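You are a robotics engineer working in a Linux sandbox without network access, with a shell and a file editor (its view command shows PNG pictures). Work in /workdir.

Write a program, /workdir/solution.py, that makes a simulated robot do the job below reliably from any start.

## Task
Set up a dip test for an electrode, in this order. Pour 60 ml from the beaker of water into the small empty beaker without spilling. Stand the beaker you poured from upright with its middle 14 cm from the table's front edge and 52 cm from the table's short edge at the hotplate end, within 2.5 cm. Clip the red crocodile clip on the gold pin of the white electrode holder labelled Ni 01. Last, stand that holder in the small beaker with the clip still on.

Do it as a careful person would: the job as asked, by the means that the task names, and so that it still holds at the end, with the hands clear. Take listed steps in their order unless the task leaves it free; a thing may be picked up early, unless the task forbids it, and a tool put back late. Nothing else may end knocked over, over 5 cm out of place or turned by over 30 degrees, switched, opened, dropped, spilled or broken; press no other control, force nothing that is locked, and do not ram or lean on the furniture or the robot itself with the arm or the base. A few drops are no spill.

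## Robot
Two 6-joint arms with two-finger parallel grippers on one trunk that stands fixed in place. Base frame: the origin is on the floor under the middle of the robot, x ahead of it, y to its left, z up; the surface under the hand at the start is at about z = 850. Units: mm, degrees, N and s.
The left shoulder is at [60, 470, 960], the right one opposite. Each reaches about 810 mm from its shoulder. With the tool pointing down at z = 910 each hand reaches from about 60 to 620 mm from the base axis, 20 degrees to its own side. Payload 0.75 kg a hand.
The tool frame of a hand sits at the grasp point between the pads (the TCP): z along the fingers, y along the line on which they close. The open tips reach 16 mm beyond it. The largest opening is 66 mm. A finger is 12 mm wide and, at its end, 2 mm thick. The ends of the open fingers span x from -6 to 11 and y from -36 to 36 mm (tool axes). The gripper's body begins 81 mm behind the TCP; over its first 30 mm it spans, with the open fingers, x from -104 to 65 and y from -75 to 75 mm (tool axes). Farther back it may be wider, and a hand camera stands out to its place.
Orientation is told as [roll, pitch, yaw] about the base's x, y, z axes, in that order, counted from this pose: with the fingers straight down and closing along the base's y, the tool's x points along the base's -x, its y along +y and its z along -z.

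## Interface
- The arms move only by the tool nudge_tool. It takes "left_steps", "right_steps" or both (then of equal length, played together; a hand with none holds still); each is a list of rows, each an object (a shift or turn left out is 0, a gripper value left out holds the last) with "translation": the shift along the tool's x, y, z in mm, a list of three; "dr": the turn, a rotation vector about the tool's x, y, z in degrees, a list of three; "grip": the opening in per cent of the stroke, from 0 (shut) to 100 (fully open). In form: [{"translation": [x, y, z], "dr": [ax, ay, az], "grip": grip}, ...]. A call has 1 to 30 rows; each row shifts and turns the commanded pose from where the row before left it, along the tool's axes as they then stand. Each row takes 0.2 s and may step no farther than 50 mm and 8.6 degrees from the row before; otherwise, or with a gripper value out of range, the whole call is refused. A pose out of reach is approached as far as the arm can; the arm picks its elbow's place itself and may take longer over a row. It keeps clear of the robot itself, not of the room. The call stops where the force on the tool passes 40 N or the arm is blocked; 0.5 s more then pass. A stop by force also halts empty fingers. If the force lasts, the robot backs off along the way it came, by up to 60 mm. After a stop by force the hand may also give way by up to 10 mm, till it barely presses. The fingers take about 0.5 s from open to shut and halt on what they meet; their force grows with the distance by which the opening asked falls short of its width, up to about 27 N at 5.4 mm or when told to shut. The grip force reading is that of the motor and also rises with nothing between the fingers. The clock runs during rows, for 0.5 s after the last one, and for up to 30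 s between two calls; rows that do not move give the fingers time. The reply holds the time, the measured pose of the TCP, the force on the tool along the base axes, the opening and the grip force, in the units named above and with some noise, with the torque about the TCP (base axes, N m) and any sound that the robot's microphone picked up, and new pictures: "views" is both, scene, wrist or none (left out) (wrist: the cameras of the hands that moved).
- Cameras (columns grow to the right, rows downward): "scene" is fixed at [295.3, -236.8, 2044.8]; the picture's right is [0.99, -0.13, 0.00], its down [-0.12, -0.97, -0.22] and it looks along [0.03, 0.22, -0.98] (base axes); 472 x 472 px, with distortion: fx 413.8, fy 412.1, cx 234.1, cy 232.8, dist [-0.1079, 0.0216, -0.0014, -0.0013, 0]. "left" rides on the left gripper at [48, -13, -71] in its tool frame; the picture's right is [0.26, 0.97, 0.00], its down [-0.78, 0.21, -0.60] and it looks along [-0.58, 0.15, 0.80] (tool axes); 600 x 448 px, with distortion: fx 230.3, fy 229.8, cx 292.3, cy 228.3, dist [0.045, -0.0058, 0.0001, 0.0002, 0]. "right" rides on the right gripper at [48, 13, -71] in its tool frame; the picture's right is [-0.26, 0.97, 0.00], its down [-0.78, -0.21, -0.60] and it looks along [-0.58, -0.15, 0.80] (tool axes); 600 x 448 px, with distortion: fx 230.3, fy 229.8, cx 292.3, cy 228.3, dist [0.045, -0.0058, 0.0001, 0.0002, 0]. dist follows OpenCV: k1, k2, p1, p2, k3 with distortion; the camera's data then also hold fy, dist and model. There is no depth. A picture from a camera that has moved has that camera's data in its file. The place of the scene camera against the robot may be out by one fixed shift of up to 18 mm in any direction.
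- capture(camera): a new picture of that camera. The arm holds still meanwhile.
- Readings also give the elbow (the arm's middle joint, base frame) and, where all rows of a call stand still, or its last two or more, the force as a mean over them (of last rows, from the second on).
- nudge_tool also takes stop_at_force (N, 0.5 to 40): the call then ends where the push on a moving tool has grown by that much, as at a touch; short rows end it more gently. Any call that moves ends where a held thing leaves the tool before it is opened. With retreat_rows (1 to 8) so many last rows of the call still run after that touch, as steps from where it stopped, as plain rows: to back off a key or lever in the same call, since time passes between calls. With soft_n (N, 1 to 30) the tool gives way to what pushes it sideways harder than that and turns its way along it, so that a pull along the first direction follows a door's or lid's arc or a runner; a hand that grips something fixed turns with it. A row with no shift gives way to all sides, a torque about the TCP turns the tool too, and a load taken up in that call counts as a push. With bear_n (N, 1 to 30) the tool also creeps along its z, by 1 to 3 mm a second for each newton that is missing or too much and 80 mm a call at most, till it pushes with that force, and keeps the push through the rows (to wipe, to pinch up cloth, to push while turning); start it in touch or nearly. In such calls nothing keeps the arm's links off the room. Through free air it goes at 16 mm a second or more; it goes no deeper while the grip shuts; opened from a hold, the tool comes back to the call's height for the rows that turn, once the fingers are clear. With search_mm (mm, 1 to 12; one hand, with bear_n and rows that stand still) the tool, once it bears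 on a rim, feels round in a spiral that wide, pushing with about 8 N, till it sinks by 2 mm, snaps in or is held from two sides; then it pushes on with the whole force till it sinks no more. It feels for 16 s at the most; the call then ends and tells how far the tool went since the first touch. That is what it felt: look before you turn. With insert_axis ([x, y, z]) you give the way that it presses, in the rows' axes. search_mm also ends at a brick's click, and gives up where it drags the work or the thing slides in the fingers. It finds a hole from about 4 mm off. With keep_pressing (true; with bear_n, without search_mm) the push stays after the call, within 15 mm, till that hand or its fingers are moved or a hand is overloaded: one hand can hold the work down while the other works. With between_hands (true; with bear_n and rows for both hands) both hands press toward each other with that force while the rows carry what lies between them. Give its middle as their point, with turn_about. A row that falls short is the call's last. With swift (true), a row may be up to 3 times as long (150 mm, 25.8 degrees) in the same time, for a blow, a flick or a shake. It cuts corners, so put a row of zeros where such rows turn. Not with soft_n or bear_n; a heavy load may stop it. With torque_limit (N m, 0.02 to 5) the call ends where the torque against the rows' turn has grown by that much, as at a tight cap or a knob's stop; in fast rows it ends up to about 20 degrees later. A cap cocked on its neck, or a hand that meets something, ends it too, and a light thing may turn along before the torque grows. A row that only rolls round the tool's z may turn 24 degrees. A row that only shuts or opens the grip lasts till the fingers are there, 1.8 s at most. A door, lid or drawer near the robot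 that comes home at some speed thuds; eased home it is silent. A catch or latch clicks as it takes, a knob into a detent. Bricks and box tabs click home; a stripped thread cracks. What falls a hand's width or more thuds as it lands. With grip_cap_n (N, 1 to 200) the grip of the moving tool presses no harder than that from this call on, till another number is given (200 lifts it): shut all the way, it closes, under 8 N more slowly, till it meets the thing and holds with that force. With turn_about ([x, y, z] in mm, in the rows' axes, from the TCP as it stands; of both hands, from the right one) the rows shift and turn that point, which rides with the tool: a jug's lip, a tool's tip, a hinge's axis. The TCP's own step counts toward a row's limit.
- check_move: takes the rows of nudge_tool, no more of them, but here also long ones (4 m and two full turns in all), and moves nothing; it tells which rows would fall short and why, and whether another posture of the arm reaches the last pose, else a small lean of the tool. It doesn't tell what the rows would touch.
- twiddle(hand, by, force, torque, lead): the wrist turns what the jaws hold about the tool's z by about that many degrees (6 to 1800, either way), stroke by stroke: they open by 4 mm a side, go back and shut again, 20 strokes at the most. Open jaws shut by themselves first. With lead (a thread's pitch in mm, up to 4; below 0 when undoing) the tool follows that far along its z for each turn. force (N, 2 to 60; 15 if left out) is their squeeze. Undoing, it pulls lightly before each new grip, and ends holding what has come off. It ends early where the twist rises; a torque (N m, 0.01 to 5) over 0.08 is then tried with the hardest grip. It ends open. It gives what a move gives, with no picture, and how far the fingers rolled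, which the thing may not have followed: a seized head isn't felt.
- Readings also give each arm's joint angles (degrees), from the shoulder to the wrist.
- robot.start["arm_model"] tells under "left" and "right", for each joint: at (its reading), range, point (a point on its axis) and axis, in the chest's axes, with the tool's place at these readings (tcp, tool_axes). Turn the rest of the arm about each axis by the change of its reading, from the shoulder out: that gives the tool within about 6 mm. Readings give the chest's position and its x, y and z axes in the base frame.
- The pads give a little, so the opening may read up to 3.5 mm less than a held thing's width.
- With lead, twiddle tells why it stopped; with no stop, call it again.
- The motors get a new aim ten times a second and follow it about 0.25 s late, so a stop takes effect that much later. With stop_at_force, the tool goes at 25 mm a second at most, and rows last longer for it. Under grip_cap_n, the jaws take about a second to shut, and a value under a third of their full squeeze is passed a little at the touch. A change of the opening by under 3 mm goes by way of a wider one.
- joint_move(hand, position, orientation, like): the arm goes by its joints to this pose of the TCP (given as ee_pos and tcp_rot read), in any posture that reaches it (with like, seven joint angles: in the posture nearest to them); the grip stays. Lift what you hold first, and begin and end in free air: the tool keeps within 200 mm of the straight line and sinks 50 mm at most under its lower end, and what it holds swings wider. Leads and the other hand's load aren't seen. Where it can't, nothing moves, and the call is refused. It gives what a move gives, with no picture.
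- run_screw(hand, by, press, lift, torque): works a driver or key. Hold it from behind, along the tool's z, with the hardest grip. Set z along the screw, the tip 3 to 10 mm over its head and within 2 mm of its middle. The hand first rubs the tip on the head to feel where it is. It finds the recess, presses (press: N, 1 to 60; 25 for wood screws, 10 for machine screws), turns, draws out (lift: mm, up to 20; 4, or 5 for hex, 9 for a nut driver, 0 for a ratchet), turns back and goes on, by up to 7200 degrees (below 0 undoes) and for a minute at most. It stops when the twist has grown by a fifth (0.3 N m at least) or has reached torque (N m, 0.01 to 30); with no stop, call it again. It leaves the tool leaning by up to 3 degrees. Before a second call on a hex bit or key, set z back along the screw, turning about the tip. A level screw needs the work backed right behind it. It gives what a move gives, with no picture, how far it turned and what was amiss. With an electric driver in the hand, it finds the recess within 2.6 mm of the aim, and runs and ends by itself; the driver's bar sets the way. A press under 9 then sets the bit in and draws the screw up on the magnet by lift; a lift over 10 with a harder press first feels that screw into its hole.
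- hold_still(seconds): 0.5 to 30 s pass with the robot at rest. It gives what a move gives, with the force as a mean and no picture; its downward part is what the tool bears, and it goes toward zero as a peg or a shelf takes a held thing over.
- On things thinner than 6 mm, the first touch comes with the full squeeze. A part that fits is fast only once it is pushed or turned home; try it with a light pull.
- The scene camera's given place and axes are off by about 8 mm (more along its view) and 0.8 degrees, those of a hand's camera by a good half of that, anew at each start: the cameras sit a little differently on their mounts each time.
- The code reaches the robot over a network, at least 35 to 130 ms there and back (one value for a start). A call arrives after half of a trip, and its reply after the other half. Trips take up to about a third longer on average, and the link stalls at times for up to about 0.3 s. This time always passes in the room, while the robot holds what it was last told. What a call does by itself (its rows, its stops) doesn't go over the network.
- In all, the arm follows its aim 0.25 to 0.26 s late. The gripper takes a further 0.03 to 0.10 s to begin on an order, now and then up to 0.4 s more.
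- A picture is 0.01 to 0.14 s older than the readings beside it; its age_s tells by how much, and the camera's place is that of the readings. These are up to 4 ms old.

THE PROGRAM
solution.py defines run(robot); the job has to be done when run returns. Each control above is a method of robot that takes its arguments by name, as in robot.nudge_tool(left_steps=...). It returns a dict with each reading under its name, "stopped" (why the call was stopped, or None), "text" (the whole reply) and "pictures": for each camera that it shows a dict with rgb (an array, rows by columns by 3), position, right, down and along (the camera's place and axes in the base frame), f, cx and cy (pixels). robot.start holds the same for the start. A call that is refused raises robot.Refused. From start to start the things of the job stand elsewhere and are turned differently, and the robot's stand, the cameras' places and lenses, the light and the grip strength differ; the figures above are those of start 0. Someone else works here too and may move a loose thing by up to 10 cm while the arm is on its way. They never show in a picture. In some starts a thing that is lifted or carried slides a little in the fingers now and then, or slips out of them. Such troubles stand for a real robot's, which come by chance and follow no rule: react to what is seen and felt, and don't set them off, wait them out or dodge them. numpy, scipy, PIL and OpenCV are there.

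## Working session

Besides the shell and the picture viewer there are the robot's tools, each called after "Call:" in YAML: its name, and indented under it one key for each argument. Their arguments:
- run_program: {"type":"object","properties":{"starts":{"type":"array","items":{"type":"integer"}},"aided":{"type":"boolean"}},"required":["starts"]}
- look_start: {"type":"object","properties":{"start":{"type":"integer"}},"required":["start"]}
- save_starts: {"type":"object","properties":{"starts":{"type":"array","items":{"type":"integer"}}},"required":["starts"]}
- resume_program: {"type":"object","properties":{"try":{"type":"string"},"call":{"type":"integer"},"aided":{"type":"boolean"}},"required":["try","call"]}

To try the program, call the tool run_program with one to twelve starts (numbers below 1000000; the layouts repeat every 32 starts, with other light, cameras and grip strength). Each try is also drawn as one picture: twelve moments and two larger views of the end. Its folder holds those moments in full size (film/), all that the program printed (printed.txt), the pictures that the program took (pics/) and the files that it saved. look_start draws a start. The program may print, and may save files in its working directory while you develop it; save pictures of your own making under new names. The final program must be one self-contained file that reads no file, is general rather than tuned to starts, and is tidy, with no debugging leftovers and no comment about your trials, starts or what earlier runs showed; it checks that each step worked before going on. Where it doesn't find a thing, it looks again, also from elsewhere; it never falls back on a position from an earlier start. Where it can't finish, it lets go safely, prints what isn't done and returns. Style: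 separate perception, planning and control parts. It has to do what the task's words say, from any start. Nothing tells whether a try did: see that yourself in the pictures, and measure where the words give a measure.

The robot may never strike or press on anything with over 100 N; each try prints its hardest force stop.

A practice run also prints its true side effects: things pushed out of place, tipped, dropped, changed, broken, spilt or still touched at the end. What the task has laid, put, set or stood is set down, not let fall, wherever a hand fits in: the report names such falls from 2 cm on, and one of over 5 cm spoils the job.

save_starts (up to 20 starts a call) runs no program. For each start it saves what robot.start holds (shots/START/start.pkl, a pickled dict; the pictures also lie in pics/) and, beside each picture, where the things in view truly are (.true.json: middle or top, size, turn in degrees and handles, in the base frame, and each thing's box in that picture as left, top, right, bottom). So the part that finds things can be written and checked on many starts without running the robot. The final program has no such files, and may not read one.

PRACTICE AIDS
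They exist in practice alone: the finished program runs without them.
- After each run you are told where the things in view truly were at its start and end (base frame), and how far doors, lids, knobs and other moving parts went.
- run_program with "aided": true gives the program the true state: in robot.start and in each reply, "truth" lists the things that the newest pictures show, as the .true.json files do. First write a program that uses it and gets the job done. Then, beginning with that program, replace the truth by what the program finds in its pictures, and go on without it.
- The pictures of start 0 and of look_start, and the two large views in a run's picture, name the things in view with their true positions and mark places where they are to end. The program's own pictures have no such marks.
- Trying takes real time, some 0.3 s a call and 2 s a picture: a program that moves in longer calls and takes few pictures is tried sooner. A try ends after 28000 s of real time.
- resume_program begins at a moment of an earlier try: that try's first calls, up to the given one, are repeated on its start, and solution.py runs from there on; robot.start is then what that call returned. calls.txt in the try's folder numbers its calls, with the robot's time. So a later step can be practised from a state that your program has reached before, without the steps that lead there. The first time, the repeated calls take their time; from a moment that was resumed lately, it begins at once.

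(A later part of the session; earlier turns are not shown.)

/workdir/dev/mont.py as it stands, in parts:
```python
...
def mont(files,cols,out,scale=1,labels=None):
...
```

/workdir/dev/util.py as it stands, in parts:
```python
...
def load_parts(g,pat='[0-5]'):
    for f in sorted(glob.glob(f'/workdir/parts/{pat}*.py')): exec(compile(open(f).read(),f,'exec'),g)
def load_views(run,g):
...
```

```bash
cd /workdir; for s in 109 127 138; do echo "=========== $s"; cut -c1-230 runs/027_start$s/log.txt | grep -v "refit" | head -70; done
```

```text
=========== 109
[13] left calibrated [-0.4 -0.3  0.4  1.5  1.9  2.3 -3.3  3.7  4.4  0.1  0.  -0.3 -3.8 -9.2  0.6] [-11.2  -7.1   0. ] [187, 100, 167, 171, 209, 219]
[22] right calibrated [ -0.3   0.2  -0.2   0.6   0.1  -4.6   1.7  -1.7   1.2   0.3   0.2  -0.1  11.4 -10.5   0.5] [ 11.7 -10.3   0. ] [151, 154, 144, 196, 212]
[23] edges 228.0 687.0 SH [-12.5 -11.8   0. ] [-13.3 -10.3   0. ]
[23]     beaker of water 0.35 err [-0.2 -0.6  0. ] tilt 0.0/0 az 0/83.0
[23]     small beaker 0.24 err [ 0.8 -1.4 -0.5] tilt 0.0/0 az 0/-15.0
[23]     electrode holder 0.38 err [-0.6 -0.1  0.4] tilt 88.0/88 az 0/-90.0
[23]     red clip 0.26 err [-0.2  0.   0.5] tilt 90.0/90 az 89/0.0
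[29]   spout -14 lead 0.076
[31]   spout -14 lead 0.077
[31]   water small beaker v13 0.0 tilt 0
[31] located left small beaker 0.33 err [ 0.2  0.1 -0.5] tilt 0.0/0 az -14/-15.0 ml 0.0
[35]   spout 82 lead 0.104
[37]   spout 84 lead 0.100
[37]   water beaker of water v16 149.6 tilt 0
[37] located left beaker of water 0.35 err [ 0.1 -0.2  0. ] tilt 0.0/0 az 84/83.0 ml 149.6
[37] plan_pour 0.4s [('dir', 45, 'hold', np.float64(38.0), -45)]
[54] grasped beaker of water 59.4 [31.3 -0.7 18.2]
[63]   hold pour/carry_to_pour/check_hold v22 holes [28, 174] 0.11 err [ 0.9 -0.5 23.4] tilt 0.6/0 az 84/86.0 
[63] >>> Could not pour 60 ml into the small beaker: the beaker has slipped in the fingers.
[67]   touched down: asked 37.6, foot at 21.6 [0.3 1.3 1.8]
[77]   spout -12 lead 0.095
[79]   spout -14 lead 0.073
[79]   water small beaker v26 0.0 tilt 0
[79] located left small beaker 0.29 err [-0.2  0.3 -0.5] tilt 0.0/0 az -14/-15.0 ml 0.0
[83]   spout 82 lead 0.116
[85]   spout 82 lead 0.098
[85]   water beaker of water v29 149.0 tilt 0
[85] located left beaker of water 0.35 err [0.1 0.2 0. ] tilt 0.0/0 az 82/82.0 ml 149.0
[85] plan_pour 0.4s [('dir', 45, 'hold', np.float64(38.0), -45)]
[100] grasped beaker of water 59.1 [33.8 -0.4 18.8]
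[105]   hold pour/carry_to_pour/check_hold v35 holes [33, 170] 0.29 err [ 0.8 -0.3 -0.9] tilt 0.3/0 az 82/82.0 
[106] plan_pour_from_hand 0.1s [('dir', 45, 'hold', np.float64(38.0), -45)]
[111]   hold tip/follow_hold/check_hold v39 holes [44, 168] 0.32 err [ 1.7 -1.2 -0.2] tilt 0.5/0 az 45/45.0 
[115]   hold tip/follow_hold/check_hold v41 holes [31, 152] 0.32 err [ 1.6 -0.9 -0.4] tilt 27.2/27 az 46/45.0 
[125]   water small beaker v44 48.4 tilt 53
[127]   hold tip/follow_hold/check_hold v46 holes [34, 150] 0.29 err [ 1.  -0.8 -0.2] tilt 53.1/53 az 45/44.0 
[131]   water small beaker v48 62.6 tilt 56
[144]   touched down: asked 43.2, foot at 1.5 [ 2.2 -7.  -6.3]
[154]   spout 44 lead 0.105
[156]   spout 44 lead 0.095
[156]   water beaker of water v52 86.1 tilt 0
[156] located left beaker of water 0.35 err [0. 0. 0.] tilt 0.0/0 az 44/45.0 ml 86.1
[162] located right electrode holder 0.45 err [-0.  -0.3  0.4] tilt 88.0/88 az 0/-90.0 
[164]   clip on pin 0.3s 0.05 [-11.8  -1.5   1.7]
[166] located right red clip 0.31 err [-0.3  0.1  0.5] tilt 90.0/90 az 90/0.0 
[167] plan_room 3.1s []
[185] grasped electrode holder 8.4 [64.3 -0.2  9.7]
[193] located right electrode holder 0.42 err [-0.6 -0.2 -0.6] tilt 88.0/88 az 1/-90.0 
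[195]   clip on pin 0.3s 0.05 [-10.9  -1.3   3.6]
[197] located right red clip 0.30 err [-0.2  0.1  0.5] tilt 90.0/90 az 89/0.0 
[218] grasped red clip 21.0 [-25.7   6.2  17.9]
[220]   aim clip (12.0, 6.0) v70 err [-0.1  0.3  0.3] tilt 88.2/88 az 2/-88.0 holder err [-0.2 -0.9 -0.6] tilt 88.0/88 az 1/-90.0
[224]   aim clip (2.5, 2.5) v71 err [ 0.4 -0.5  0.3] tilt 88.1/88 az 2/-88.0 holder err [ 0.2 -0.9 -0.6] tilt 88.0/88 az 1/-90.0
[226]   aim clip (2.0, 2.0) v72 err [0.3 0.2 0.7] tilt 87.9/88 az 1/-89.0 holder err [ 0.5 -0.9 -0.6] tilt 88.0/88 az 1/-90.0
[240]   aim clip (12.0, 15.0) v73 err [0.  0.  0.2] tilt 88.3/88 az 1/-89.0 holder err [ 2.9 -0.9 -1.6] tilt 88.0/86 az 1/-91.0
[250]   aim clip (2.5, 2.5) v74 err [-0.3  0.2  0.1] tilt 88.0/88 az 0/-90.0 holder err [ 6.4 -0.7  0.4] tilt 88.0/88 az 1/-89.0
[260]   aim clip (2.0, 2.0) v75 err [ 0.1 -0.1  0.4] tilt 88.0/88 az 1/-89.0 holder err [ 3.5 -0.7  0.4] tilt 88.0/88 az 1/-89.0
[264] >>>   !! 264 None snap ['heard: snap']
[271] located right electrode holder 0.41 err [-0.9 -0.5 -0.6] tilt 88.0/88 az -0/-91.0 
[273]   clip on pin 0.2s 0.35 [-14.4   0.1   1.1]
[293] grasped electrode holder 12.6 [ 3.4 -2.5 11.5]
[294] plan_dip 0.0s [85, 16]
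[299]   hold attempt/dip/carry_to_beaker v85 holes [28, 161] 0.25 err [-0.  -0.8 -0.4] tilt 15.8/16 az 83/153.0 
[314]   in beaker 1.3s 0.22 err [ 0.3 -1.   0.6] tilt 30.3/30 az 95/165.0
[314]   clip on pin 0.5s 0.25 [-13.5  -0.5   0.4]
[319]   spout 46 lead 0.094
[321]   spout 44 lead 0.087
[321]   water beaker of water v90 85.6 tilt 0
[321] located left beaker of water 0.37 err [0.2 0.2 0. ] tilt 0.0/0 az 44/45.0 ml 85.6
[323] >>> The dip test is set up.
=========== 127
[13] left calibrated [-0.7  0.4 -0.   2.6 -0.3 -3.7 -6.1  1.6  6.7 -0.3 -0.5 -0.1 12.  16.5  0.8] [11.9 12.3  0. ] [259, 138, 165, 140, 182, 197]
[22] right calibrated [  0.3  -0.2  -0.3  -1.4   0.5   0.2  -0.4   0.4  -0.3  -0.4   0.1   0.  -11.7  -8.9  -2.5] [-11.6 -11.2   0. ] [272, 188, 158, 198, 217]
[23] edges 203.0 761.0 SH [12.5 13.2  0. ] [13.4 13.8  0. ]
[23]     beaker of water 0.34 err [-0.4 -0.6  0. ] tilt 0.0/0 az 0/33.0
[23]     small beaker 0.26 err [ 0.2 -0.4 -0.5] tilt 0.0/0 az 0/-68.0
[23]     electrode holder 0.39 err [-0.5 -0.4  0.4] tilt 88.0/88 az 0/-90.0
[23]     red clip 0.29 err [-0.1 -0.2  0.5] tilt 90.0/90 az 89/0.0
[28]   spout -68 lead 0.102
[30]   spout -68 lead 0.086
[30]   water small beaker v13 0.0 tilt 0
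[30] located left small beaker 0.34 err [ 0.   0.2 -0.5] tilt 0.0/0 az -68/-68.0 ml 0.0
[34]   spout 34 lead 0.123
[36]   spout 34 lead 0.115
[36]   water beaker of water v16 148.8 tilt 0
[36] located left beaker of water 0.40 err [ 0.1 -0.   0. ] tilt 0.0/0 az 34/33.0 ml 148.8
[36] plan_pour 1.3s [('dir', 30, 'hold', np.float64(45.0), -15)]
[48] grasped beaker of water 59.0 [40.4  0.4 17.5]
[53]   hold pour/carry_to_pour/check_hold v22 holes [23, 186] 0.27 err [ 0.1 -1.3 -0.6] tilt 0.1/0 az 34/34.0 
[54] plan_pour_from_hand 0.1s [('dir', 30, 'hold', np.float64(45.0), -15)]
[58]   hold tip/follow_hold/check_hold v26 holes [21, 180] 0.33 err [ 0.1 -1.3 -0.3] tilt 0.6/0 az 31/30.0 
[62]   hold tip/follow_hold/check_hold v28 holes [39, 165] 0.31 err [ 0.6 -0.3 -0.6] tilt 27.5/27 az 30/29.0 
[69]   water small beaker v31 46.2 tilt 52
[71]   hold tip/follow_hold/check_hold v33 holes [38, 167] 0.29 err [ 3.8  1.  -2.9] tilt 52.9/52 az 30/24.0 SLID by [ 1.2  0.2 -2.8] [ 0.  -1.2  0. ]: err [1.3 0.9 0.2] tilt 51.7/52 az 30/24.0
[76]   water small beaker v35 62.0 tilt 56
[86]   touched down: asked 38.5, foot at 5.5 [ 0.   1.  -6.4]
[97]   spout 28 lead 0.111
[99]   spout 26 lead 0.092
[99]   water beaker of water v39 88.7 tilt 0
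[99] located left beaker of water 0.34 err [-0.2  0.1  0. ] tilt 0.0/0 az 26/27.0 ml 88.7
[105] located right electrode holder 0.44 err [-0.7 -0.2  0.4] tilt 88.0/88 az 0/-90.0 
[107]   clip on pin 0.3s 0.07 [-11.8   1.6   3.6]
[109] located right red clip 0.34 err [-0.5  0.1  0.5] tilt 90.0/90 az 90/0.0 
[129] grasped red clip 21.3 [-25.9   6.   17.5]
[131]   aim clip (12.0, 6.0) v49 err [0.3 0.4 0.7] tilt 88.0/88 az 0/-89.0 holder err [ 0.2 -1.   0.4] tilt 88.0/88 az 0/-90.0
[133]   aim clip (2.5, 2.5) v50 err [0.3 0.4 0.4] tilt 88.2/88 az -0/-90.0 holder err [-0.2 -1.   0.4] tilt 88.0/88 az -0/-90.0
[143]   aim clip (2.0, 2.0) v51 err [0.9 0.2 1. ] tilt 88.3/88 az -0/-90.0 holder err [ 0.2 -1.   0.4] tilt 88.0/88 az -0/-90.0
[148] >>>   !! 148 None snap ['heard: snap']
[155] located right electrode holder 0.44 err [-0.1  0.2 -0.6] tilt 88.0/89 az -1/-90.0 
[157]   clip on pin 0.3s 0.38 [-15.1  -1.   -3.5]
[174] grasped electrode holder 13.5 [ 3.3 -0.2 10.8]
[175] plan_dip 0.1s [85, 16]
[181]   hold attempt/dip/carry_to_beaker v61 holes [39, 113] 0.24 err [ 1.1 -0.4  0.4] tilt 15.0/14 az 85/177.0 
[197]   in beaker 1.5s 0.18 err [ 0.7 -0.   0.6] tilt 30.3/30 az 102/-179.0
[197]   clip on pin 0.5s 0.30 [-14.5  -1.5   1.2]
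[202]   spout 26 lead 0.124
[204]   spout 26 lead 0.093
[204]   water beaker of water v66 88.2 tilt 0
[204] located left beaker of water 0.35 err [-0.   0.3  0. ] tilt 0.0/0 az 26/27.0 ml 88.2
[206] >>> The dip test is set up.
[206] >>> calls 206 views 67
=========== 138
[13] left calibrated [  0.1   0.1   0.4  -0.   -0.3   0.6  -5.4   0.9  13.7   0.5   0.1  -0.2 -11.2 -11.2   0.3] [-11.6 -11.7   0. ] [164, 99, 154, 163, 231, 226]
[22] right calibrated [ -0.4   0.1  -0.4   1.4  -0.1   2.    4.2  -4.   -4.8   0.1   0.   -0.2  10.  -12.7   0.5] [ 10.2 -10.3   0. ] [116, 146, 146, 211, 210]
[23] edges 278.0 686.0 SH [-12.5 -11.8   0. ] [-14.8 -10.3   0. ]
[23]     beaker of water 0.33 err [-0.3 -0.4  0. ] tilt 0.0/0 az 0/96.0
[23]     small beaker 0.29 err [ 0.   0.2 -0.5] tilt 0.0/0 az 0/-100.0
[23]     electrode holder 0.35 err [-0.8 -0.3  0.4] tilt 88.0/88 az -0/-90.0
[23]     red clip 0.23 err [-0.3 -0.3  0.5] tilt 90.0/90 az 88/0.0
[28]   spout -102 lead 0.062
[30]   spout -102 lead 0.084
[30]   water small beaker v13 0.0 tilt 0
[30] located left small beaker 0.36 err [ 0.3  0.1 -0.5] tilt 0.0/0 az -102/-100.0 ml 0.0
[34]   spout 96 lead 0.079
[36]   spout 98 lead 0.098
[36]   water beaker of water v16 148.3 tilt 0
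[36] located left beaker of water 0.35 err [ 0.1 -0.2  0. ] tilt 0.0/0 az 98/96.0 ml 148.3
[36] plan_pour 0.1s NONE
[36] plan_turn 13.9s [np.float64(-145.3366508941604)]
[64] >>> Could not pour 60 ml into the small beaker: the left hand missed the beaker of water.
[89] >>>   !! 89 stopped in row 13 (left hand): the force on the tool passed its limit at 40 N (the readings are from after the stop); the commanded pose is now the measured one None []
[89] >>> Could not pour 60 ml into the small beaker: the left arm was stopped in row 13 (left hand): the force on the tool passed its limit at 40 N (the readings are from after the stop); the commanded pose is now the measured one
[104]   spout -88 lead 0.062
[106]   spout -88 lead 0.054
[106]   water small beaker v37 0.0 tilt 88
[106] located left small beaker 0.37 err [ 0.3  0.6 -0.5] tilt 0.0/0 az -88/-89.0 ml 0.0
[133] >>> Could not pour 60 ml into the small beaker: the beaker of water is nowhere to be seen.
[135] >>>   !! 135 None thud ['heard: thud']
[137] >>>   !! 137 None thud, thud ['heard: thud, thud']
[152] >>>   !! 152 stopped in row 4 (left hand): the force on the tool passed its limit at 40 N (the readings are from after the stop); the commanded pose is now the measured one None []
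[152] >>> Could not pour 60 ml into the small beaker: the left arm was stopped in row 4 (left hand): the force on the tool passed its limit at 40 N (the readings are from after the stop); the commanded pose is now the measured one
[152] >>> While letting go: the left arm can't reach [285. 118. 890.].
[152] >>> While letting go: the left arm can't reach [285. 118. 890.].
[152] >>> While letting go: the left arm can't reach [285. 118. 890.].
[180] >>>   !! 180 stopped in row 8 (left hand): the force on the tool passed its limit at 40 N (the readings are from after the stop); the commanded pose is now the measured one None []
[180] >>> Could not pour 60 ml into the small beaker: the left arm was stopped in row 8 (left hand): the force on the tool passed its limit at 40 N (the readings are from after the stop); the commanded pose is now the measured one
[205] >>>   !! 205 stopped in row 5 (left hand): the force on the tool passed its limit at 40 N (the readings are from after the stop); the commanded pose is now the measured one None []
[205] >>> Could not pour 60 ml into the small beaker: the left arm was stopped in row 5 (left hand): the force on the tool passed its limit at 40 N (the readings are from after the stop); the commanded pose is now the measured one
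[205] >>> Not done: pour 60 ml into the small beaker; stand the beaker at its place; clip the red clip on the holder's pin; stand the holder in the small beaker; see that the beaker is still at its place; take the hands back.
[205] >>> calls 205 views 81
```

```bash
cd /workdir && cat dev/sv.py; for s in 97 100 116 102 96 112 143 151 152; do echo "=========== $s"; cut -c1-200 runs/027_start$s/log.txt | grep -E "plan_pour|water (small|beaker)|hold tip|touched"; done
```

```text
# sv.py run cols scale [x0 y0 x1 y1] -- patterns
import sys,re; sys.path.insert(0,'/workdir/dev')
from util import *; from mont import mont
load_parts(globals())
a=sys.argv[1:]; k=a.index('--'); V=load_views(a[0],globals())
if len(a)==k+1: print([(i,v.tag) for i,v in enumerate(V)]); sys.exit()
sel=[(i,v) for i,v in enumerate(V) if any(re.fullmatch(p,v.tag) or p==str(i) for p in a[k+1:])]
b=list(map(int,a[3:k])) or [0,0,999,999]
mont([v.rgb[b[1]:b[3],b[0]:b[2],::-1].copy() for i,v in sel],int(a[1]),'/workdir/view/a.png',float(a[2]),[f'{i} {v.tag}' for i,v in sel])
=========== 97
[30]   water small beaker v13 0.0 tilt 0
[36]   water beaker of water v16 149.7 tilt 0
[36] plan_pour 0.9s [('dir', -90, 'hold', np.float64(38.0), 30)]
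[57] plan_pour_from_hand 0.1s [('dir', -90, 'hold', np.float64(38.0), 30)]
[61]   hold tip/follow_hold/check_hold v26 holes [22, 178] 0.34 err [-0.7  0.7 -0.4] tilt 0.4/1 az -90/-90.0 
[65]   hold tip/follow_hold/check_hold v28 holes [38, 176] 0.12 err [-1.8 -8.2 26.7] tilt 27.2/26 az -90/-90.0 SLID by [ 7.9 -0.2  4.4] [-0.   6.9  0. ]: err [ 0.5 -7.7 16.4] tilt 33.4/26 az -91/-90.0
[70]   touched down: asked 42.5, foot at 26.1 [-0.4  0.1 -3.3]
[82]   water small beaker v32 0.0 tilt 0
[88]   water beaker of water v35 149.4 tilt 0
[88] plan_pour 1.4s [('dir', -90, 'hold', np.float64(38.0), 30)]
[105] plan_pour_from_hand 0.1s [('dir', -90, 'hold', np.float64(38.0), 30)]
[109]   hold tip/follow_hold/check_hold v45 holes [29, 178] 0.35 err [-1.2  0.  -0.1] tilt 0.1/0 az -90/-88.0 
[113]   hold tip/follow_hold/check_hold v47 holes [38, 174] 0.39 err [-0.9  0.5  0.4] tilt 27.5/28 az -90/-89.0 
[121]   water small beaker v50 48.7 tilt 53
[123]   hold tip/follow_hold/check_hold v52 holes [50, 167] 0.31 err [-1.   0.3  0.7] tilt 53.0/53 az -90/-89.0 
[127]   water small beaker v54 60.9 tilt 56
[137]   touched down: asked 35.4, foot at 2.1 [ 2.  -2.2 -5.4]
[149]   water beaker of water v58 88.1 tilt 0
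[256]   water beaker of water v85 88.9 tilt 0
=========== 100
[30]   water small beaker v13 0.0 tilt 0
[36]   water beaker of water v16 148.6 tilt 0
[36] plan_pour 0.9s [('dir', -135, 'hold', np.float64(45.0), 30)]
[52] plan_pour_from_hand 0.1s [('dir', -135, 'hold', np.float64(45.0), 30)]
[56]   hold tip/follow_hold/check_hold v26 holes [25, 133] 0.30 err [ 0.5  0.4 -1. ] tilt 0.2/0 az -135/-132.0 
[60]   hold tip/follow_hold/check_hold v28 holes [45, 130] 0.30 err [0.6 1.3 1.3] tilt 27.7/28 az -135/-133.0 
[68]   water small beaker v31 51.5 tilt 53
[70]   hold tip/follow_hold/check_hold v33 holes [53, 128] 0.31 err [-0.3  1.6  2.5] tilt 53.2/53 az -136/-131.0 
[74]   water small beaker v35 60.3 tilt 55
[86]   touched down: asked 39.8, foot at 0.8 [-2.5  0.5 -4.5]
[98]   water beaker of water v39 89.3 tilt 0
[247]   water beaker of water v77 91.2 tilt 0
=========== 116
[30]   water small beaker v13 0.0 tilt 0
[37]   water beaker of water v16 148.8 tilt 0
[37] plan_pour 0.6s [('dir', -135, 'hold', np.float64(38.0), 60)]
[60] plan_pour_from_hand 0.1s [('dir', -135, 'hold', np.float64(38.0), 60)]
[64]   hold tip/follow_hold/check_hold v26 holes [19, 152] 0.36 err [-0.6  0.9 -0.1] tilt 0.4/0 az -135/-135.0 
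[68]   hold tip/follow_hold/check_hold v28 holes [22, 144] 0.39 err [-0.7  2.  -0.7] tilt 26.8/27 az -135/-136.0 
[75]   water small beaker v31 53.1 tilt 53
[77]   hold tip/follow_hold/check_hold v33 holes [14, 139] 0.35 err [-1.1  0.1  1. ] tilt 53.9/53 az -136/-136.0 
[81]   water small beaker v35 62.4 tilt 55
[95]   touched down: asked 46.0, foot at 0.7 [11.8 -3.1 -8.4]
[107]   water beaker of water v39 87.1 tilt 0
[221]   water beaker of water v66 87.9 tilt 0
=========== 102
[30]   water small beaker v13 0.0 tilt 0
[36]   water beaker of water v16 148.6 tilt 0
[36] plan_pour 0.6s [('dir', -120, 'hold', np.float64(45.0), 60)]
[60] plan_pour_from_hand 0.1s [('dir', -120, 'hold', np.float64(45.0), 60)]
[64]   hold tip/follow_hold/check_hold v26 holes [21, 119] 0.32 err [-1.6  0.  -0.4] tilt 0.1/0 az -120/-121.0 
[68]   hold tip/follow_hold/check_hold v28 holes [19, 116] 0.36 err [-0.3 -0.1 -0.5] tilt 27.7/28 az -120/-121.0 
[75]   water small beaker v31 47.8 tilt 53
[77]   hold tip/follow_hold/check_hold v33 holes [16, 116] 0.33 err [-1.4  0.7 -1.1] tilt 52.2/53 az -119/-121.0 
[81]   water small beaker v35 61.5 tilt 56
[95]   touched down: asked 45.1, foot at -3.5 [  2.9  -0.4 -10.1]
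[107]   water beaker of water v39 85.7 tilt 0
[220]   water beaker of water v66 86.8 tilt 0
=========== 96
[30]   water small beaker v13 0.0 tilt 0
[36]   water beaker of water v16 148.6 tilt 0
[36] plan_pour 0.6s [('dir', -120, 'hold', np.float64(38.0), 45)]
[60]   touched down: asked 33.7, foot at 17.8 [ 0.5 -0.5 -3.3]
[72]   water small beaker v27 0.0 tilt 0
[78]   water beaker of water v30 148.9 tilt 0
[78] plan_pour 0.5s [('dir', -120, 'hold', np.float64(38.0), 45)]
[97] plan_pour_from_hand 0.1s [('dir', -120, 'hold', np.float64(38.0), 45)]
[101]   hold tip/follow_hold/check_hold v40 holes [16, 125] 0.37 err [ 0.9  0.1 -0.8] tilt 0.8/1 az -120/-121.0 
[105]   hold tip/follow_hold/check_hold v42 holes [28, 123] 0.38 err [ 1.1 -0.3 -0.9] tilt 27.4/28 az -120/-123.0 
[112]   water small beaker v45 46.1 tilt 52
[114]   hold tip/follow_hold/check_hold v47 holes [19, 122] 0.34 err [ 0.2  1.  -1. ] tilt 51.6/52 az -118/-122.0 
[118]   water small beaker v49 62.8 tilt 56
[130]   touched down: asked 42.7, foot at 0.8 [ 4.7 -1.9 -9.7]
[142]   water beaker of water v53 85.7 tilt 0
[238]   water beaker of water v80 86.2 tilt 0
=========== 112
[31]   water small beaker v13 0.0 tilt 0
[37]   water beaker of water v16 149.3 tilt 0
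[37] plan_pour 0.6s [('dir', 0, 'hold', np.float64(38.0), -30)]
[60] plan_pour_from_hand 0.1s [('dir', 0, 'hold', np.float64(38.0), -30)]
[64]   hold tip/follow_hold/check_hold v26 holes [47, 189] 0.41 err [-0.1 -1.6 -0. ] tilt 0.7/1 az 0/1.0 
[68]   hold tip/follow_hold/check_hold v28 holes [50, 174] 0.32 err [ 1.  -0.5 -0.5] tilt 27.8/28 az 1/1.0 
[75]   water small beaker v31 46.2 tilt 52
[77]   hold tip/follow_hold/check_hold v33 holes [71, 167] 0.29 err [ 1.  -0.5 -0.3] tilt 52.2/52 az 0/0.0 
[81]   water small beaker v35 61.7 tilt 55
[93]   touched down: asked 40.8, foot at 0.4 [ 0.3 -2.  -5.4]
[105]   water beaker of water v39 89.5 tilt 0
[227]   water beaker of water v66 88.9 tilt 0
=========== 143
[30]   water small beaker v13 0.0 tilt 0
[36]   water beaker of water v16 148.8 tilt 0
[36] plan_pour 0.1s NONE
[65]   touched down: asked 36.4, foot at -1.0 [-0.1  0.6 -8. ]
[78]   water small beaker v23 0.0 tilt 0
[84]   water beaker of water v26 148.9 tilt 0
[84] plan_pour 0.8s [('dir', -150, 'hold', np.float64(38.0), 45)]
[103] plan_pour_from_hand 0.1s [('dir', -150, 'hold', np.float64(38.0), 45)]
[107]   hold tip/follow_hold/check_hold v36 holes [21, 122] 0.34 err [ 1.4 -1.3 -0.5] tilt 0.4/0 az -150/-149.0 
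[111]   hold tip/follow_hold/check_hold v38 holes [29, 117] 0.34 err [0.3 0.7 1.8] tilt 27.3/27 az -150/-150.0 
[118]   water small beaker v41 49.0 tilt 53
[120]   hold tip/follow_hold/check_hold v43 holes [33, 117] 0.33 err [0.3 0.7 1. ] tilt 53.1/53 az -150/-149.0 
[124]   water small beaker v45 61.0 tilt 55
[135]   touched down: asked 39.8, foot at 5.2 [-3.9  1.9 -4. ]
[147]   water beaker of water v49 88.3 tilt 0
[253]   water beaker of water v76 88.6 tilt 0
=========== 151
[30]   water small beaker v13 0.0 tilt 0
[36]   water beaker of water v16 148.9 tilt 0
[36] plan_pour 0.2s [('dir', -180, 'hold', np.float64(38.0), 60)]
[62] plan_pour_from_hand 0.1s [('dir', -180, 'hold', np.float64(38.0), 60)]
[66]   hold tip/follow_hold/check_hold v27 holes [14, 112] 0.34 err [0.2 0.8 0.4] tilt 0.4/1 az 179/179.0 
[70]   hold tip/follow_hold/check_hold v29 holes [26, 102] 0.31 err [-0.6 -0.9  0.6] tilt 28.3/28 az -180/179.0 
[79]   water small beaker v32 51.5 tilt 53
[81]   hold tip/follow_hold/check_hold v34 holes [24, 95] 0.22 err [1.4 2.9 1.9] tilt 53.2/53 az -180/180.0 SLID by [-5.4  0.1  4.5] [ 0.  -0.6  0. ]: err [-2.5 -2.4  1.1] tilt 52.9/53 az -180/180.0
[86]   water small beaker v36 61.5 tilt 56
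[97]   touched down: asked 37.5, foot at 1.1 [ 7.7 -4.6 -5.1]
[109]   water beaker of water v40 89.7 tilt 0
[218]   water beaker of water v67 90.2 tilt 0
=========== 152
[30]   water small beaker v13 0.0 tilt 0
[36]   water beaker of water v16 149.2 tilt 0
[36] plan_pour 0.0s NONE
[64]   touched down: asked 35.4, foot at 19.2 [ 2.4  0.6 -0.5]
[78]   water small beaker v23 0.0 tilt 0
[84]   water beaker of water v26 149.7 tilt 0
[84] plan_pour 0.8s [('dir', -150, 'hold', np.float64(38.0), 45)]
[106] plan_pour_from_hand 0.2s NONE
[115]   touched down: asked 35.0, foot at 0.4 [ 3.2 -1.1 -4.2]
[129]   water small beaker v37 0.0 tilt 0
[135]   water beaker of water v40 149.4 tilt 0
[135] plan_pour 0.8s [('dir', -150, 'hold', np.float64(38.0), 45)]
[154] plan_pour_from_hand 0.1s [('dir', -150, 'hold', np.float64(38.0), 45)]
[158]   hold tip/follow_hold/check_hold v50 holes [23, 109] 0.37 err [ 1.2  1.6 -0.2] tilt 0.4/0 az -150/-149.0 
[162]   hold tip/follow_hold/check_hold v52 holes [33, 102] 0.35 err [-0.1  2.7  2.1] tilt 26.9/27 az -150/-149.0 SLID by [-1.2 -0.1  3. ] [-0.  -0.8 -0. ]: err [-0.5  0.4  0.8] tilt 26.4/27 az -150/-
[172]   water small beaker v55 52.5 tilt 54
[174]   hold tip/follow_hold/check_hold v57 holes [33, 104] 0.33 err [0.4 1.  0.6] tilt 52.6/54 az -150/-149.0 
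[178]   water small beaker v59 61.7 tilt 55
[189]   touched down: asked 38.6, foot at 1.3 [ 3.1  0.1 -4.1]
[202]   water beaker of water v63 88.9 tilt 0
[473]   water beaker of water v119 88.0 tilt 0
```

View /workdir/runs/027_start127/film.png

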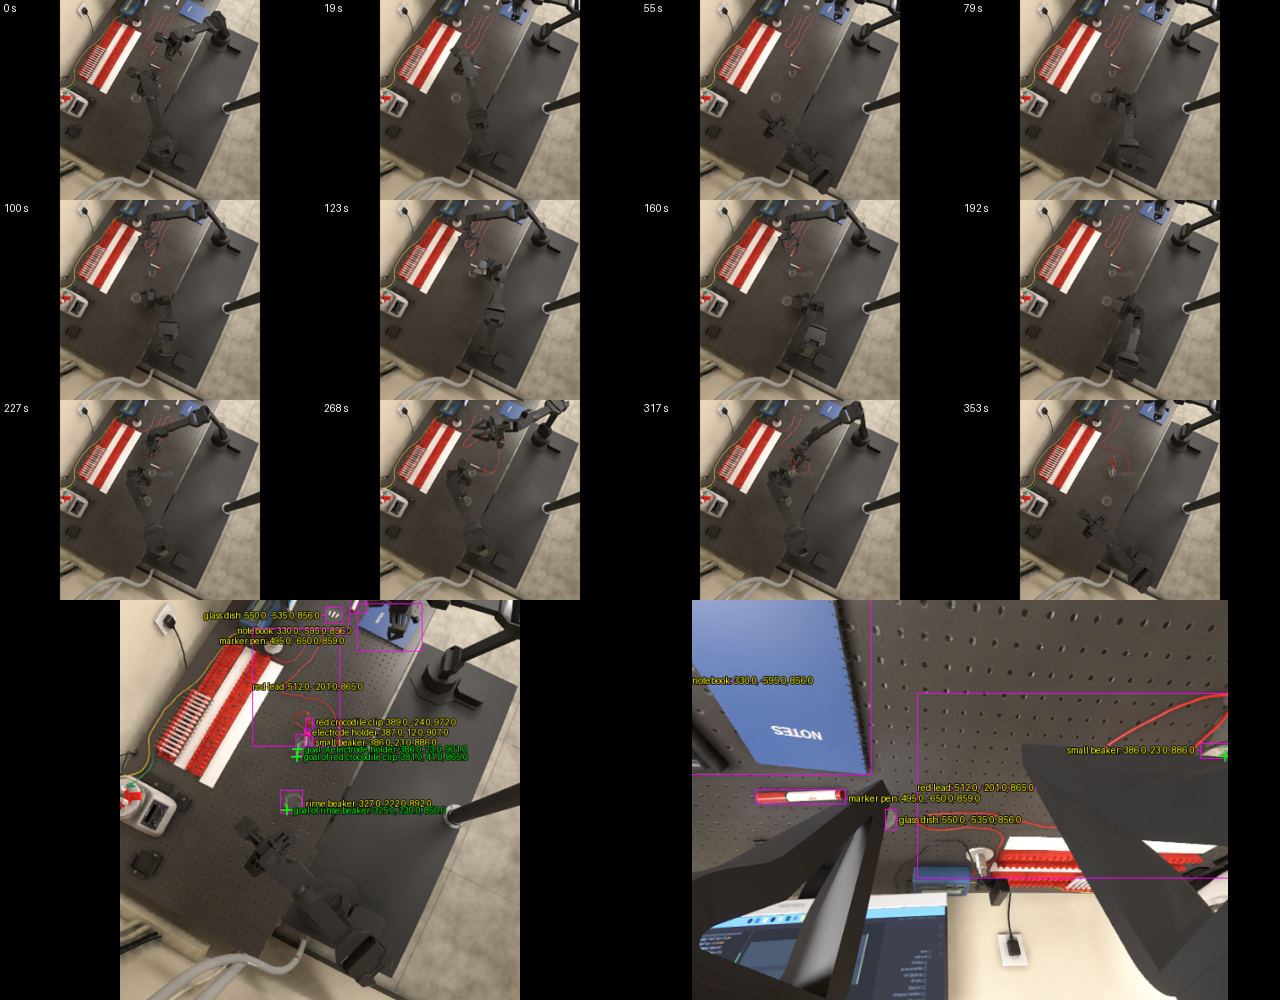

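```bash
cd /workdir && python dev/sv.py 027_start127 3 1 -- ; python dev/sv.py 027_start127 3 1.6 150 80 450 330 -- 28 29 30 31 33 35 36 37 38
```

```text
[(0, 'l:run/attempt/survey'), (1, 'l:run/attempt/survey'), (2, 'l:run/attempt/survey'), (3, 'l:run/attempt/survey'), (4, 'l:run/attempt/survey'), (5, 'l:run/attempt/survey'), (6, 'r:run/attempt/survey'), (7, 'r:run/attempt/survey'), (8, 'r:run/attempt/survey'), (9, 'r:run/attempt/survey'), (10, 'r:run/attempt/survey'), (11, 'l:locate_beakers/locate/look_at'), (12, 'l:locate/examine/look_at'), (13, 'l:locate/examine/look_at'), (14, 'l:locate_beakers/locate/look_at'), (15, 'l:locate/examine/look_at'), (16, 'l:locate/examine/look_at'), (17, 'r:pick_up/watch/look_at'), (18, 'l:pour/pick_up/offset_of'), (19, 'l:pour/pick_up/offset_of'), (20, 'l:pour/pick_up/offset_of'), (21, 'l:pour/carry_to_pour/check_hold'), (22, 'r:pour/carry_to_pour/check_hold'), (23, 'r:pour/carry_to_pour/watched_small'), (24, 'r:pour/carry_to_pour/watched_small'), (25, 'l:tip/follow_hold/check_hold'), (26, 'r:tip/follow_hold/check_hold'), (27, 'l:tip/follow_hold/check_hold'), (28, 'r:tip/follow_hold/check_hold'), (29, 'r:attempt/pour/tip'), (30, 'r:pour/tip/level_near'), (31, 'r:pour/tip/level_near'), (32, 'l:tip/follow_hold/check_hold'), (33, 'r:tip/follow_hold/check_hold'), (34, 'r:pour/tip/level_near'), (35, 'r:pour/tip/level_near'), (36, 'r:attempt/stand/watched_small'), (37, 'l:stand/locate/look_at'), (38, 'l:locate/examine/look_at'), (39, 'l:locate/examine/look_at'), (40, 'l:clip_on/watch/look_at'), (41, 'r:locate_holder/locate/look_at'), (42, 'r:clip_on/locate_holder/look_at'), (43, 'r:clip_on/locate/look_at'), (44, 'l:attempt/clip_on/watched_small'), (45, 'l:attempt/clip_on/pick_up'), (46, 'r:clip_on/pick_up/seen_again'), (47, 'r:clip_on/pick_up/seen_again'),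 (48, 'r:clip_on/pick_up/seen_again'), (49, 'r:clip_on/push_on/aim_clip'), (50, 'r:clip_on/push_on/aim_clip'), (51, 'r:clip_on/push_on/aim_clip'), (52, 'r:locate_holder/locate/look_at'), (53, 'r:clip_on/locate_holder/look_at'), (54, 'l:attempt/dip/watched_small'), (55, 'l:dip/watch/look_at'), (56, 'l:attempt/dip/pick_up'), (57, 'r:dip/pick_up/seen_again'), (58, 'r:dip/pick_up/seen_again'), (59, 'r:dip/pick_up/seen_again'), (60, 'r:attempt/dip/carry_to_beaker'), (61, 'l:attempt/dip/carry_to_beaker'), (62, 'r:dip/holder_stands/look_at'), (63, 'l:attempt/dip/holder_stands'), (64, 'l:stand/locate/look_at'), (65, 'l:locate/examine/look_at'), (66, 'l:locate/examine/look_at')]
```

View /workdir/view/a.png

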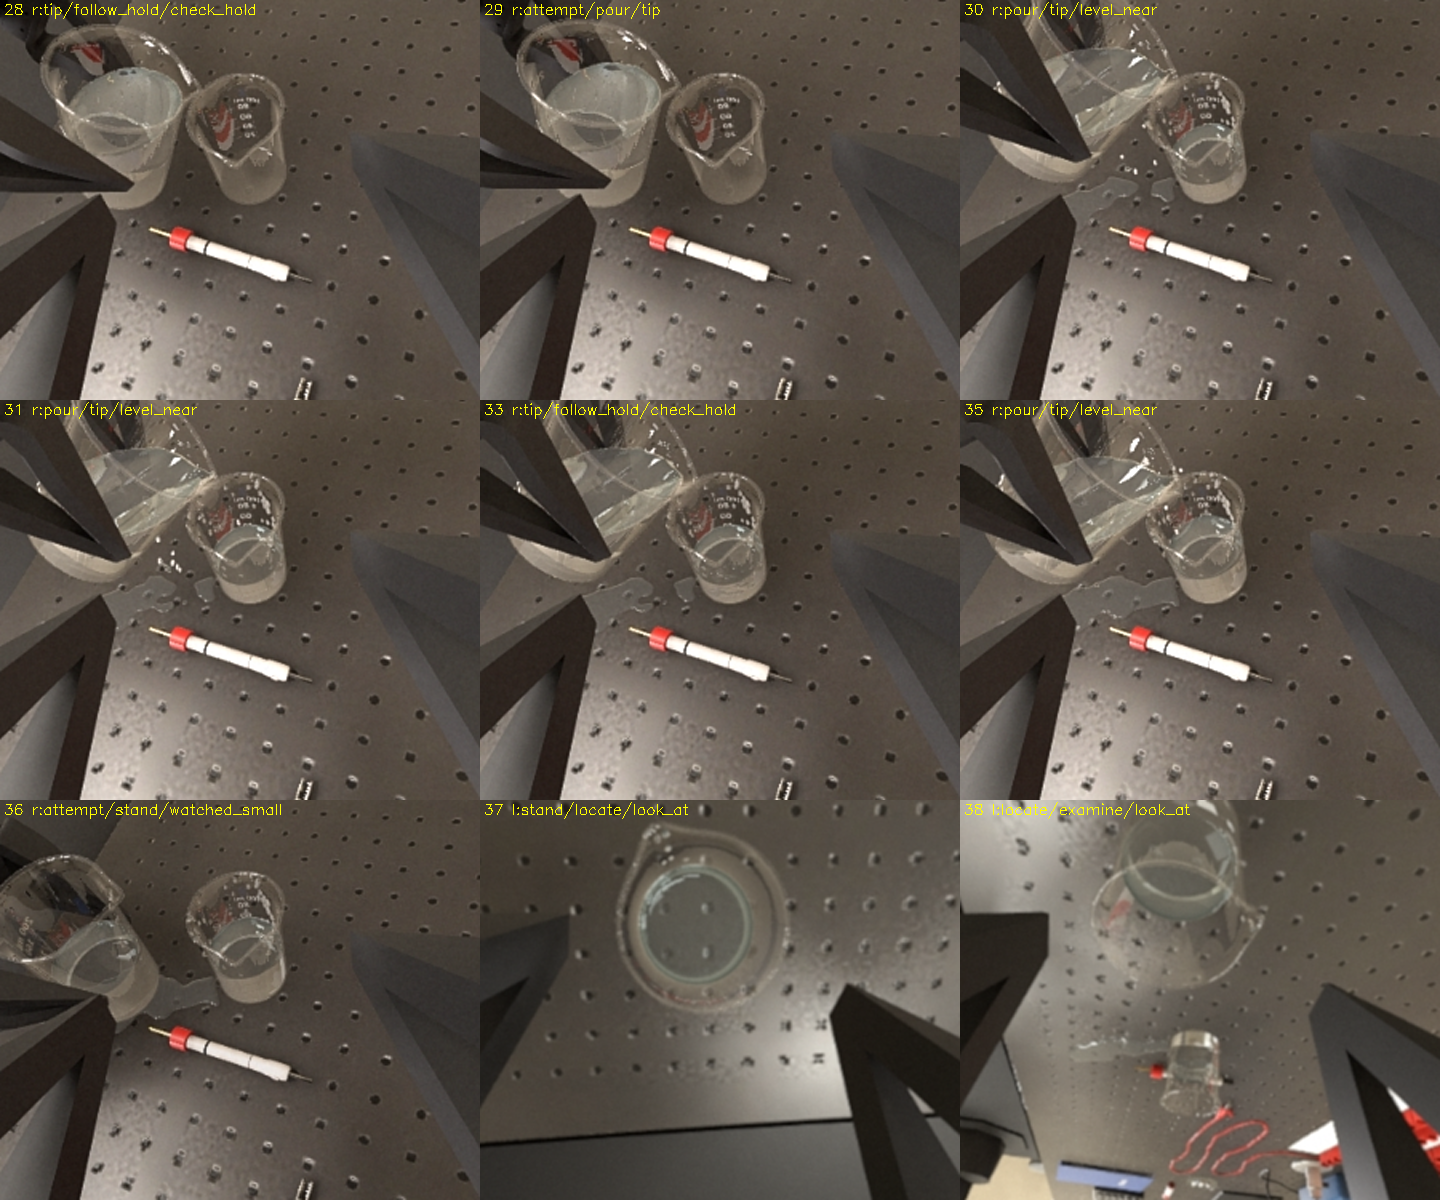

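```bash
cd /workdir && cat dev/util.py dev/mont.py && cat > dev/pud.py <<'EOF'
import sys,re; sys.path.insert(0,'/workdir/dev')
from util import *; from mont import mont
load_parts(globals())
ims=[];names=[]
for run in sys.argv[2:]:
    V=load_views(run,globals())
    idx=[i for i,v in enumerate(V) if v.tag.endswith('level_near')]
    if not idx: continue
    for i in ([idx[1],idx[-1]+1] if sys.argv[1]=='2' else [idx[-1]+1]):
        v=V[i]; ims.append(v.rgb[90:330,130:450,::-1].copy()); names.append(f'{run} {i}')
mont(ims,4,'/workdir/view/a.png',1.2,names)
EOF
python dev/pud.py 2 027_start{97,100,109,116,102,96,112,143,151,152}
```

```text
import json,cv2,numpy as np,sys
np.set_printoptions(precision=2,suppress=True,linewidth=170)
def loadpic(f):
    p=json.load(open(f.replace('.png','.json'))); p['rgb']=cv2.imread(f)[:,:,::-1].copy(); return p
import glob,pickle,time
def load_parts(g,pat='[0-5]'):
    for f in sorted(glob.glob(f'/workdir/parts/{pat}*.py')): exec(compile(open(f).read(),f,'exec'),g)
def load_views(run,g):
    out=[]
    for d in pickle.load(open(f'/workdir/runs/{run}/views.pkl','rb')):
        rgb=cv2.imdecode(d['png'],1)
        v=g['View'](dict(rgb=rgb,position=d['pos'],right=d['rot'][:,0],down=d['rot'][:,1],along=d['rot'][:,2],f=d['focal'][0],fy=d['focal'][1],cx=d['centre'][0],cy=d['centre'][1],dist=d['dist']))
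        v.free=np.unpackbits(d['free'])[:v.grey.size].reshape(v.grey.shape).copy(); v.tag=d['tag']; v.d=d; v.anchored=d['anchored']
        v.tool=g['Pose'](*d['tool']) if d['tool'] else None
        out.append(v)
    return out
def top(v,c,half,step,h,tick=5):
    ticks=np.arange(-half,half+step/2,step); x,y=np.meshgrid(c[0]+ticks,c[1]+ticks,indexing='ij')
    P=np.stack([x,y,np.full_like(x,850+h)],-1); im=v.sample(v.rgb[:,:,::-1].copy(),P).copy()
    for ax in (0,1):
      for t in np.arange(np.ceil((c[ax]-half)/tick)*tick,c[ax]+half,tick):
        i=int(round((t-c[ax]+half)/step))
        cv2.line(im,*(((0,i),(6,i)) if ax==0 else ((i,0),(i,6))),(0,255,255),1)
        if t%(2*tick)==0: cv2.putText(im,'%d'%t,(8,i+4) if ax==0 else (i-14,18),0,.38,(0,255,255),1)
    return im
def overlay(v,shape,pose,half=40,scale=4,centre=None,im=None,gain=1):
    c=v.project(pose.pos if centre is None else centre)
    M=np.array([[scale,0,scale*(half-c[0])],[0,scale,scale*(half-c[1])]],float)
    im=cv2.warpAffine(np.clip(v.rgb[:,:,::-1]*float(gain),0,255).astype(np.uint8),M,(int(2*half*scale),)*2,flags=cv2.INTER_CUBIC)
    for sh,po in (zip(shape,pose if isinstance(pose,list) else [pose]) if isinstance(shape,list) else [(shape,pose)]):
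      for l in sh.lines(po.local(v.pose.pos)):
        for p in v.project(po.apply(l.points)): cv2.circle(im,tuple(np.round(M@[*p,1]).astype(int)),1,(0,255,0),-1)
    return im

def run_shift(V,g):
    t=V[0].d['truth']['rinse beaker']; k=g['WATER_BEAKER']
    S=[np.array([x,y,0]) for x in (12.5,-12.5) for y in (-11.8,13.2)]
    return max(S,key=lambda s:g['score_at'](V[:6],k,g['Beaker'](k,g['at_height'](np.array(t['centre'])+s,0)).pose))
def mkview(d,g):
    rgb=cv2.imdecode(d['png'],1)
    v=g['View'](dict(rgb=rgb,position=d['pos'],right=d['rot'][:,0],down=d['rot'][:,1],along=d['rot'][:,2],f=d['focal'][0],fy=d['focal'][1],cx=d['centre'][0],cy=d['centre'][1],dist=d['dist']))
    v.free=np.unpackbits(d['free'])[:v.grey.size].reshape(v.grey.shape).copy(); v.tag=d['tag']; v.d=d; v.anchored=d['anchored']
    v.tool=g['Pose'](*d['tool']) if d['tool'] else None
    return v
def draw(v,shape,pose,col=(0,255,0),im=None):
    im=v.rgb[:,:,::-1].copy() if im is None else im
    for l in shape.lines(pose.local(v.pose.pos)):
        for p in v.project(pose.apply(l.points)): cv2.circle(im,tuple(np.round(p).astype(int)),1,col,-1)
    return im
import sys,cv2,numpy as np
def mont(files,cols,out,scale=1,labels=None):
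    ims=[cv2.imread(f) if isinstance(f,str) else f for f in files]
    ims=[cv2.resize(i,None,fx=scale,fy=scale,interpolation=cv2.INTER_CUBIC if scale>1 else cv2.INTER_AREA) for i in ims]
    h=max(i.shape[0] for i in ims); w=max(i.shape[1] for i in ims)
    rows=(len(ims)+cols-1)//cols
    M=np.zeros((rows*h,cols*w,3),np.uint8)
    for k,i in enumerate(ims):
        r,c=divmod(k,cols); M[r*h:r*h+i.shape[0],c*w:c*w+i.shape[1]]=i
        if labels: cv2.putText(M,str(labels[k]),(c*w+3,r*h+14),0,0.5,(0,255,255),1)
    cv2.imwrite(out,M)
if __name__=='__main__':
    out=sys.argv[1]; cols=int(sys.argv[2]); sc=float(sys.argv[3]); fs=sys.argv[4:]
    mont(fs,cols,out,sc,[f.split('/')[-1] if 'runs' in f else f for f in fs])
```

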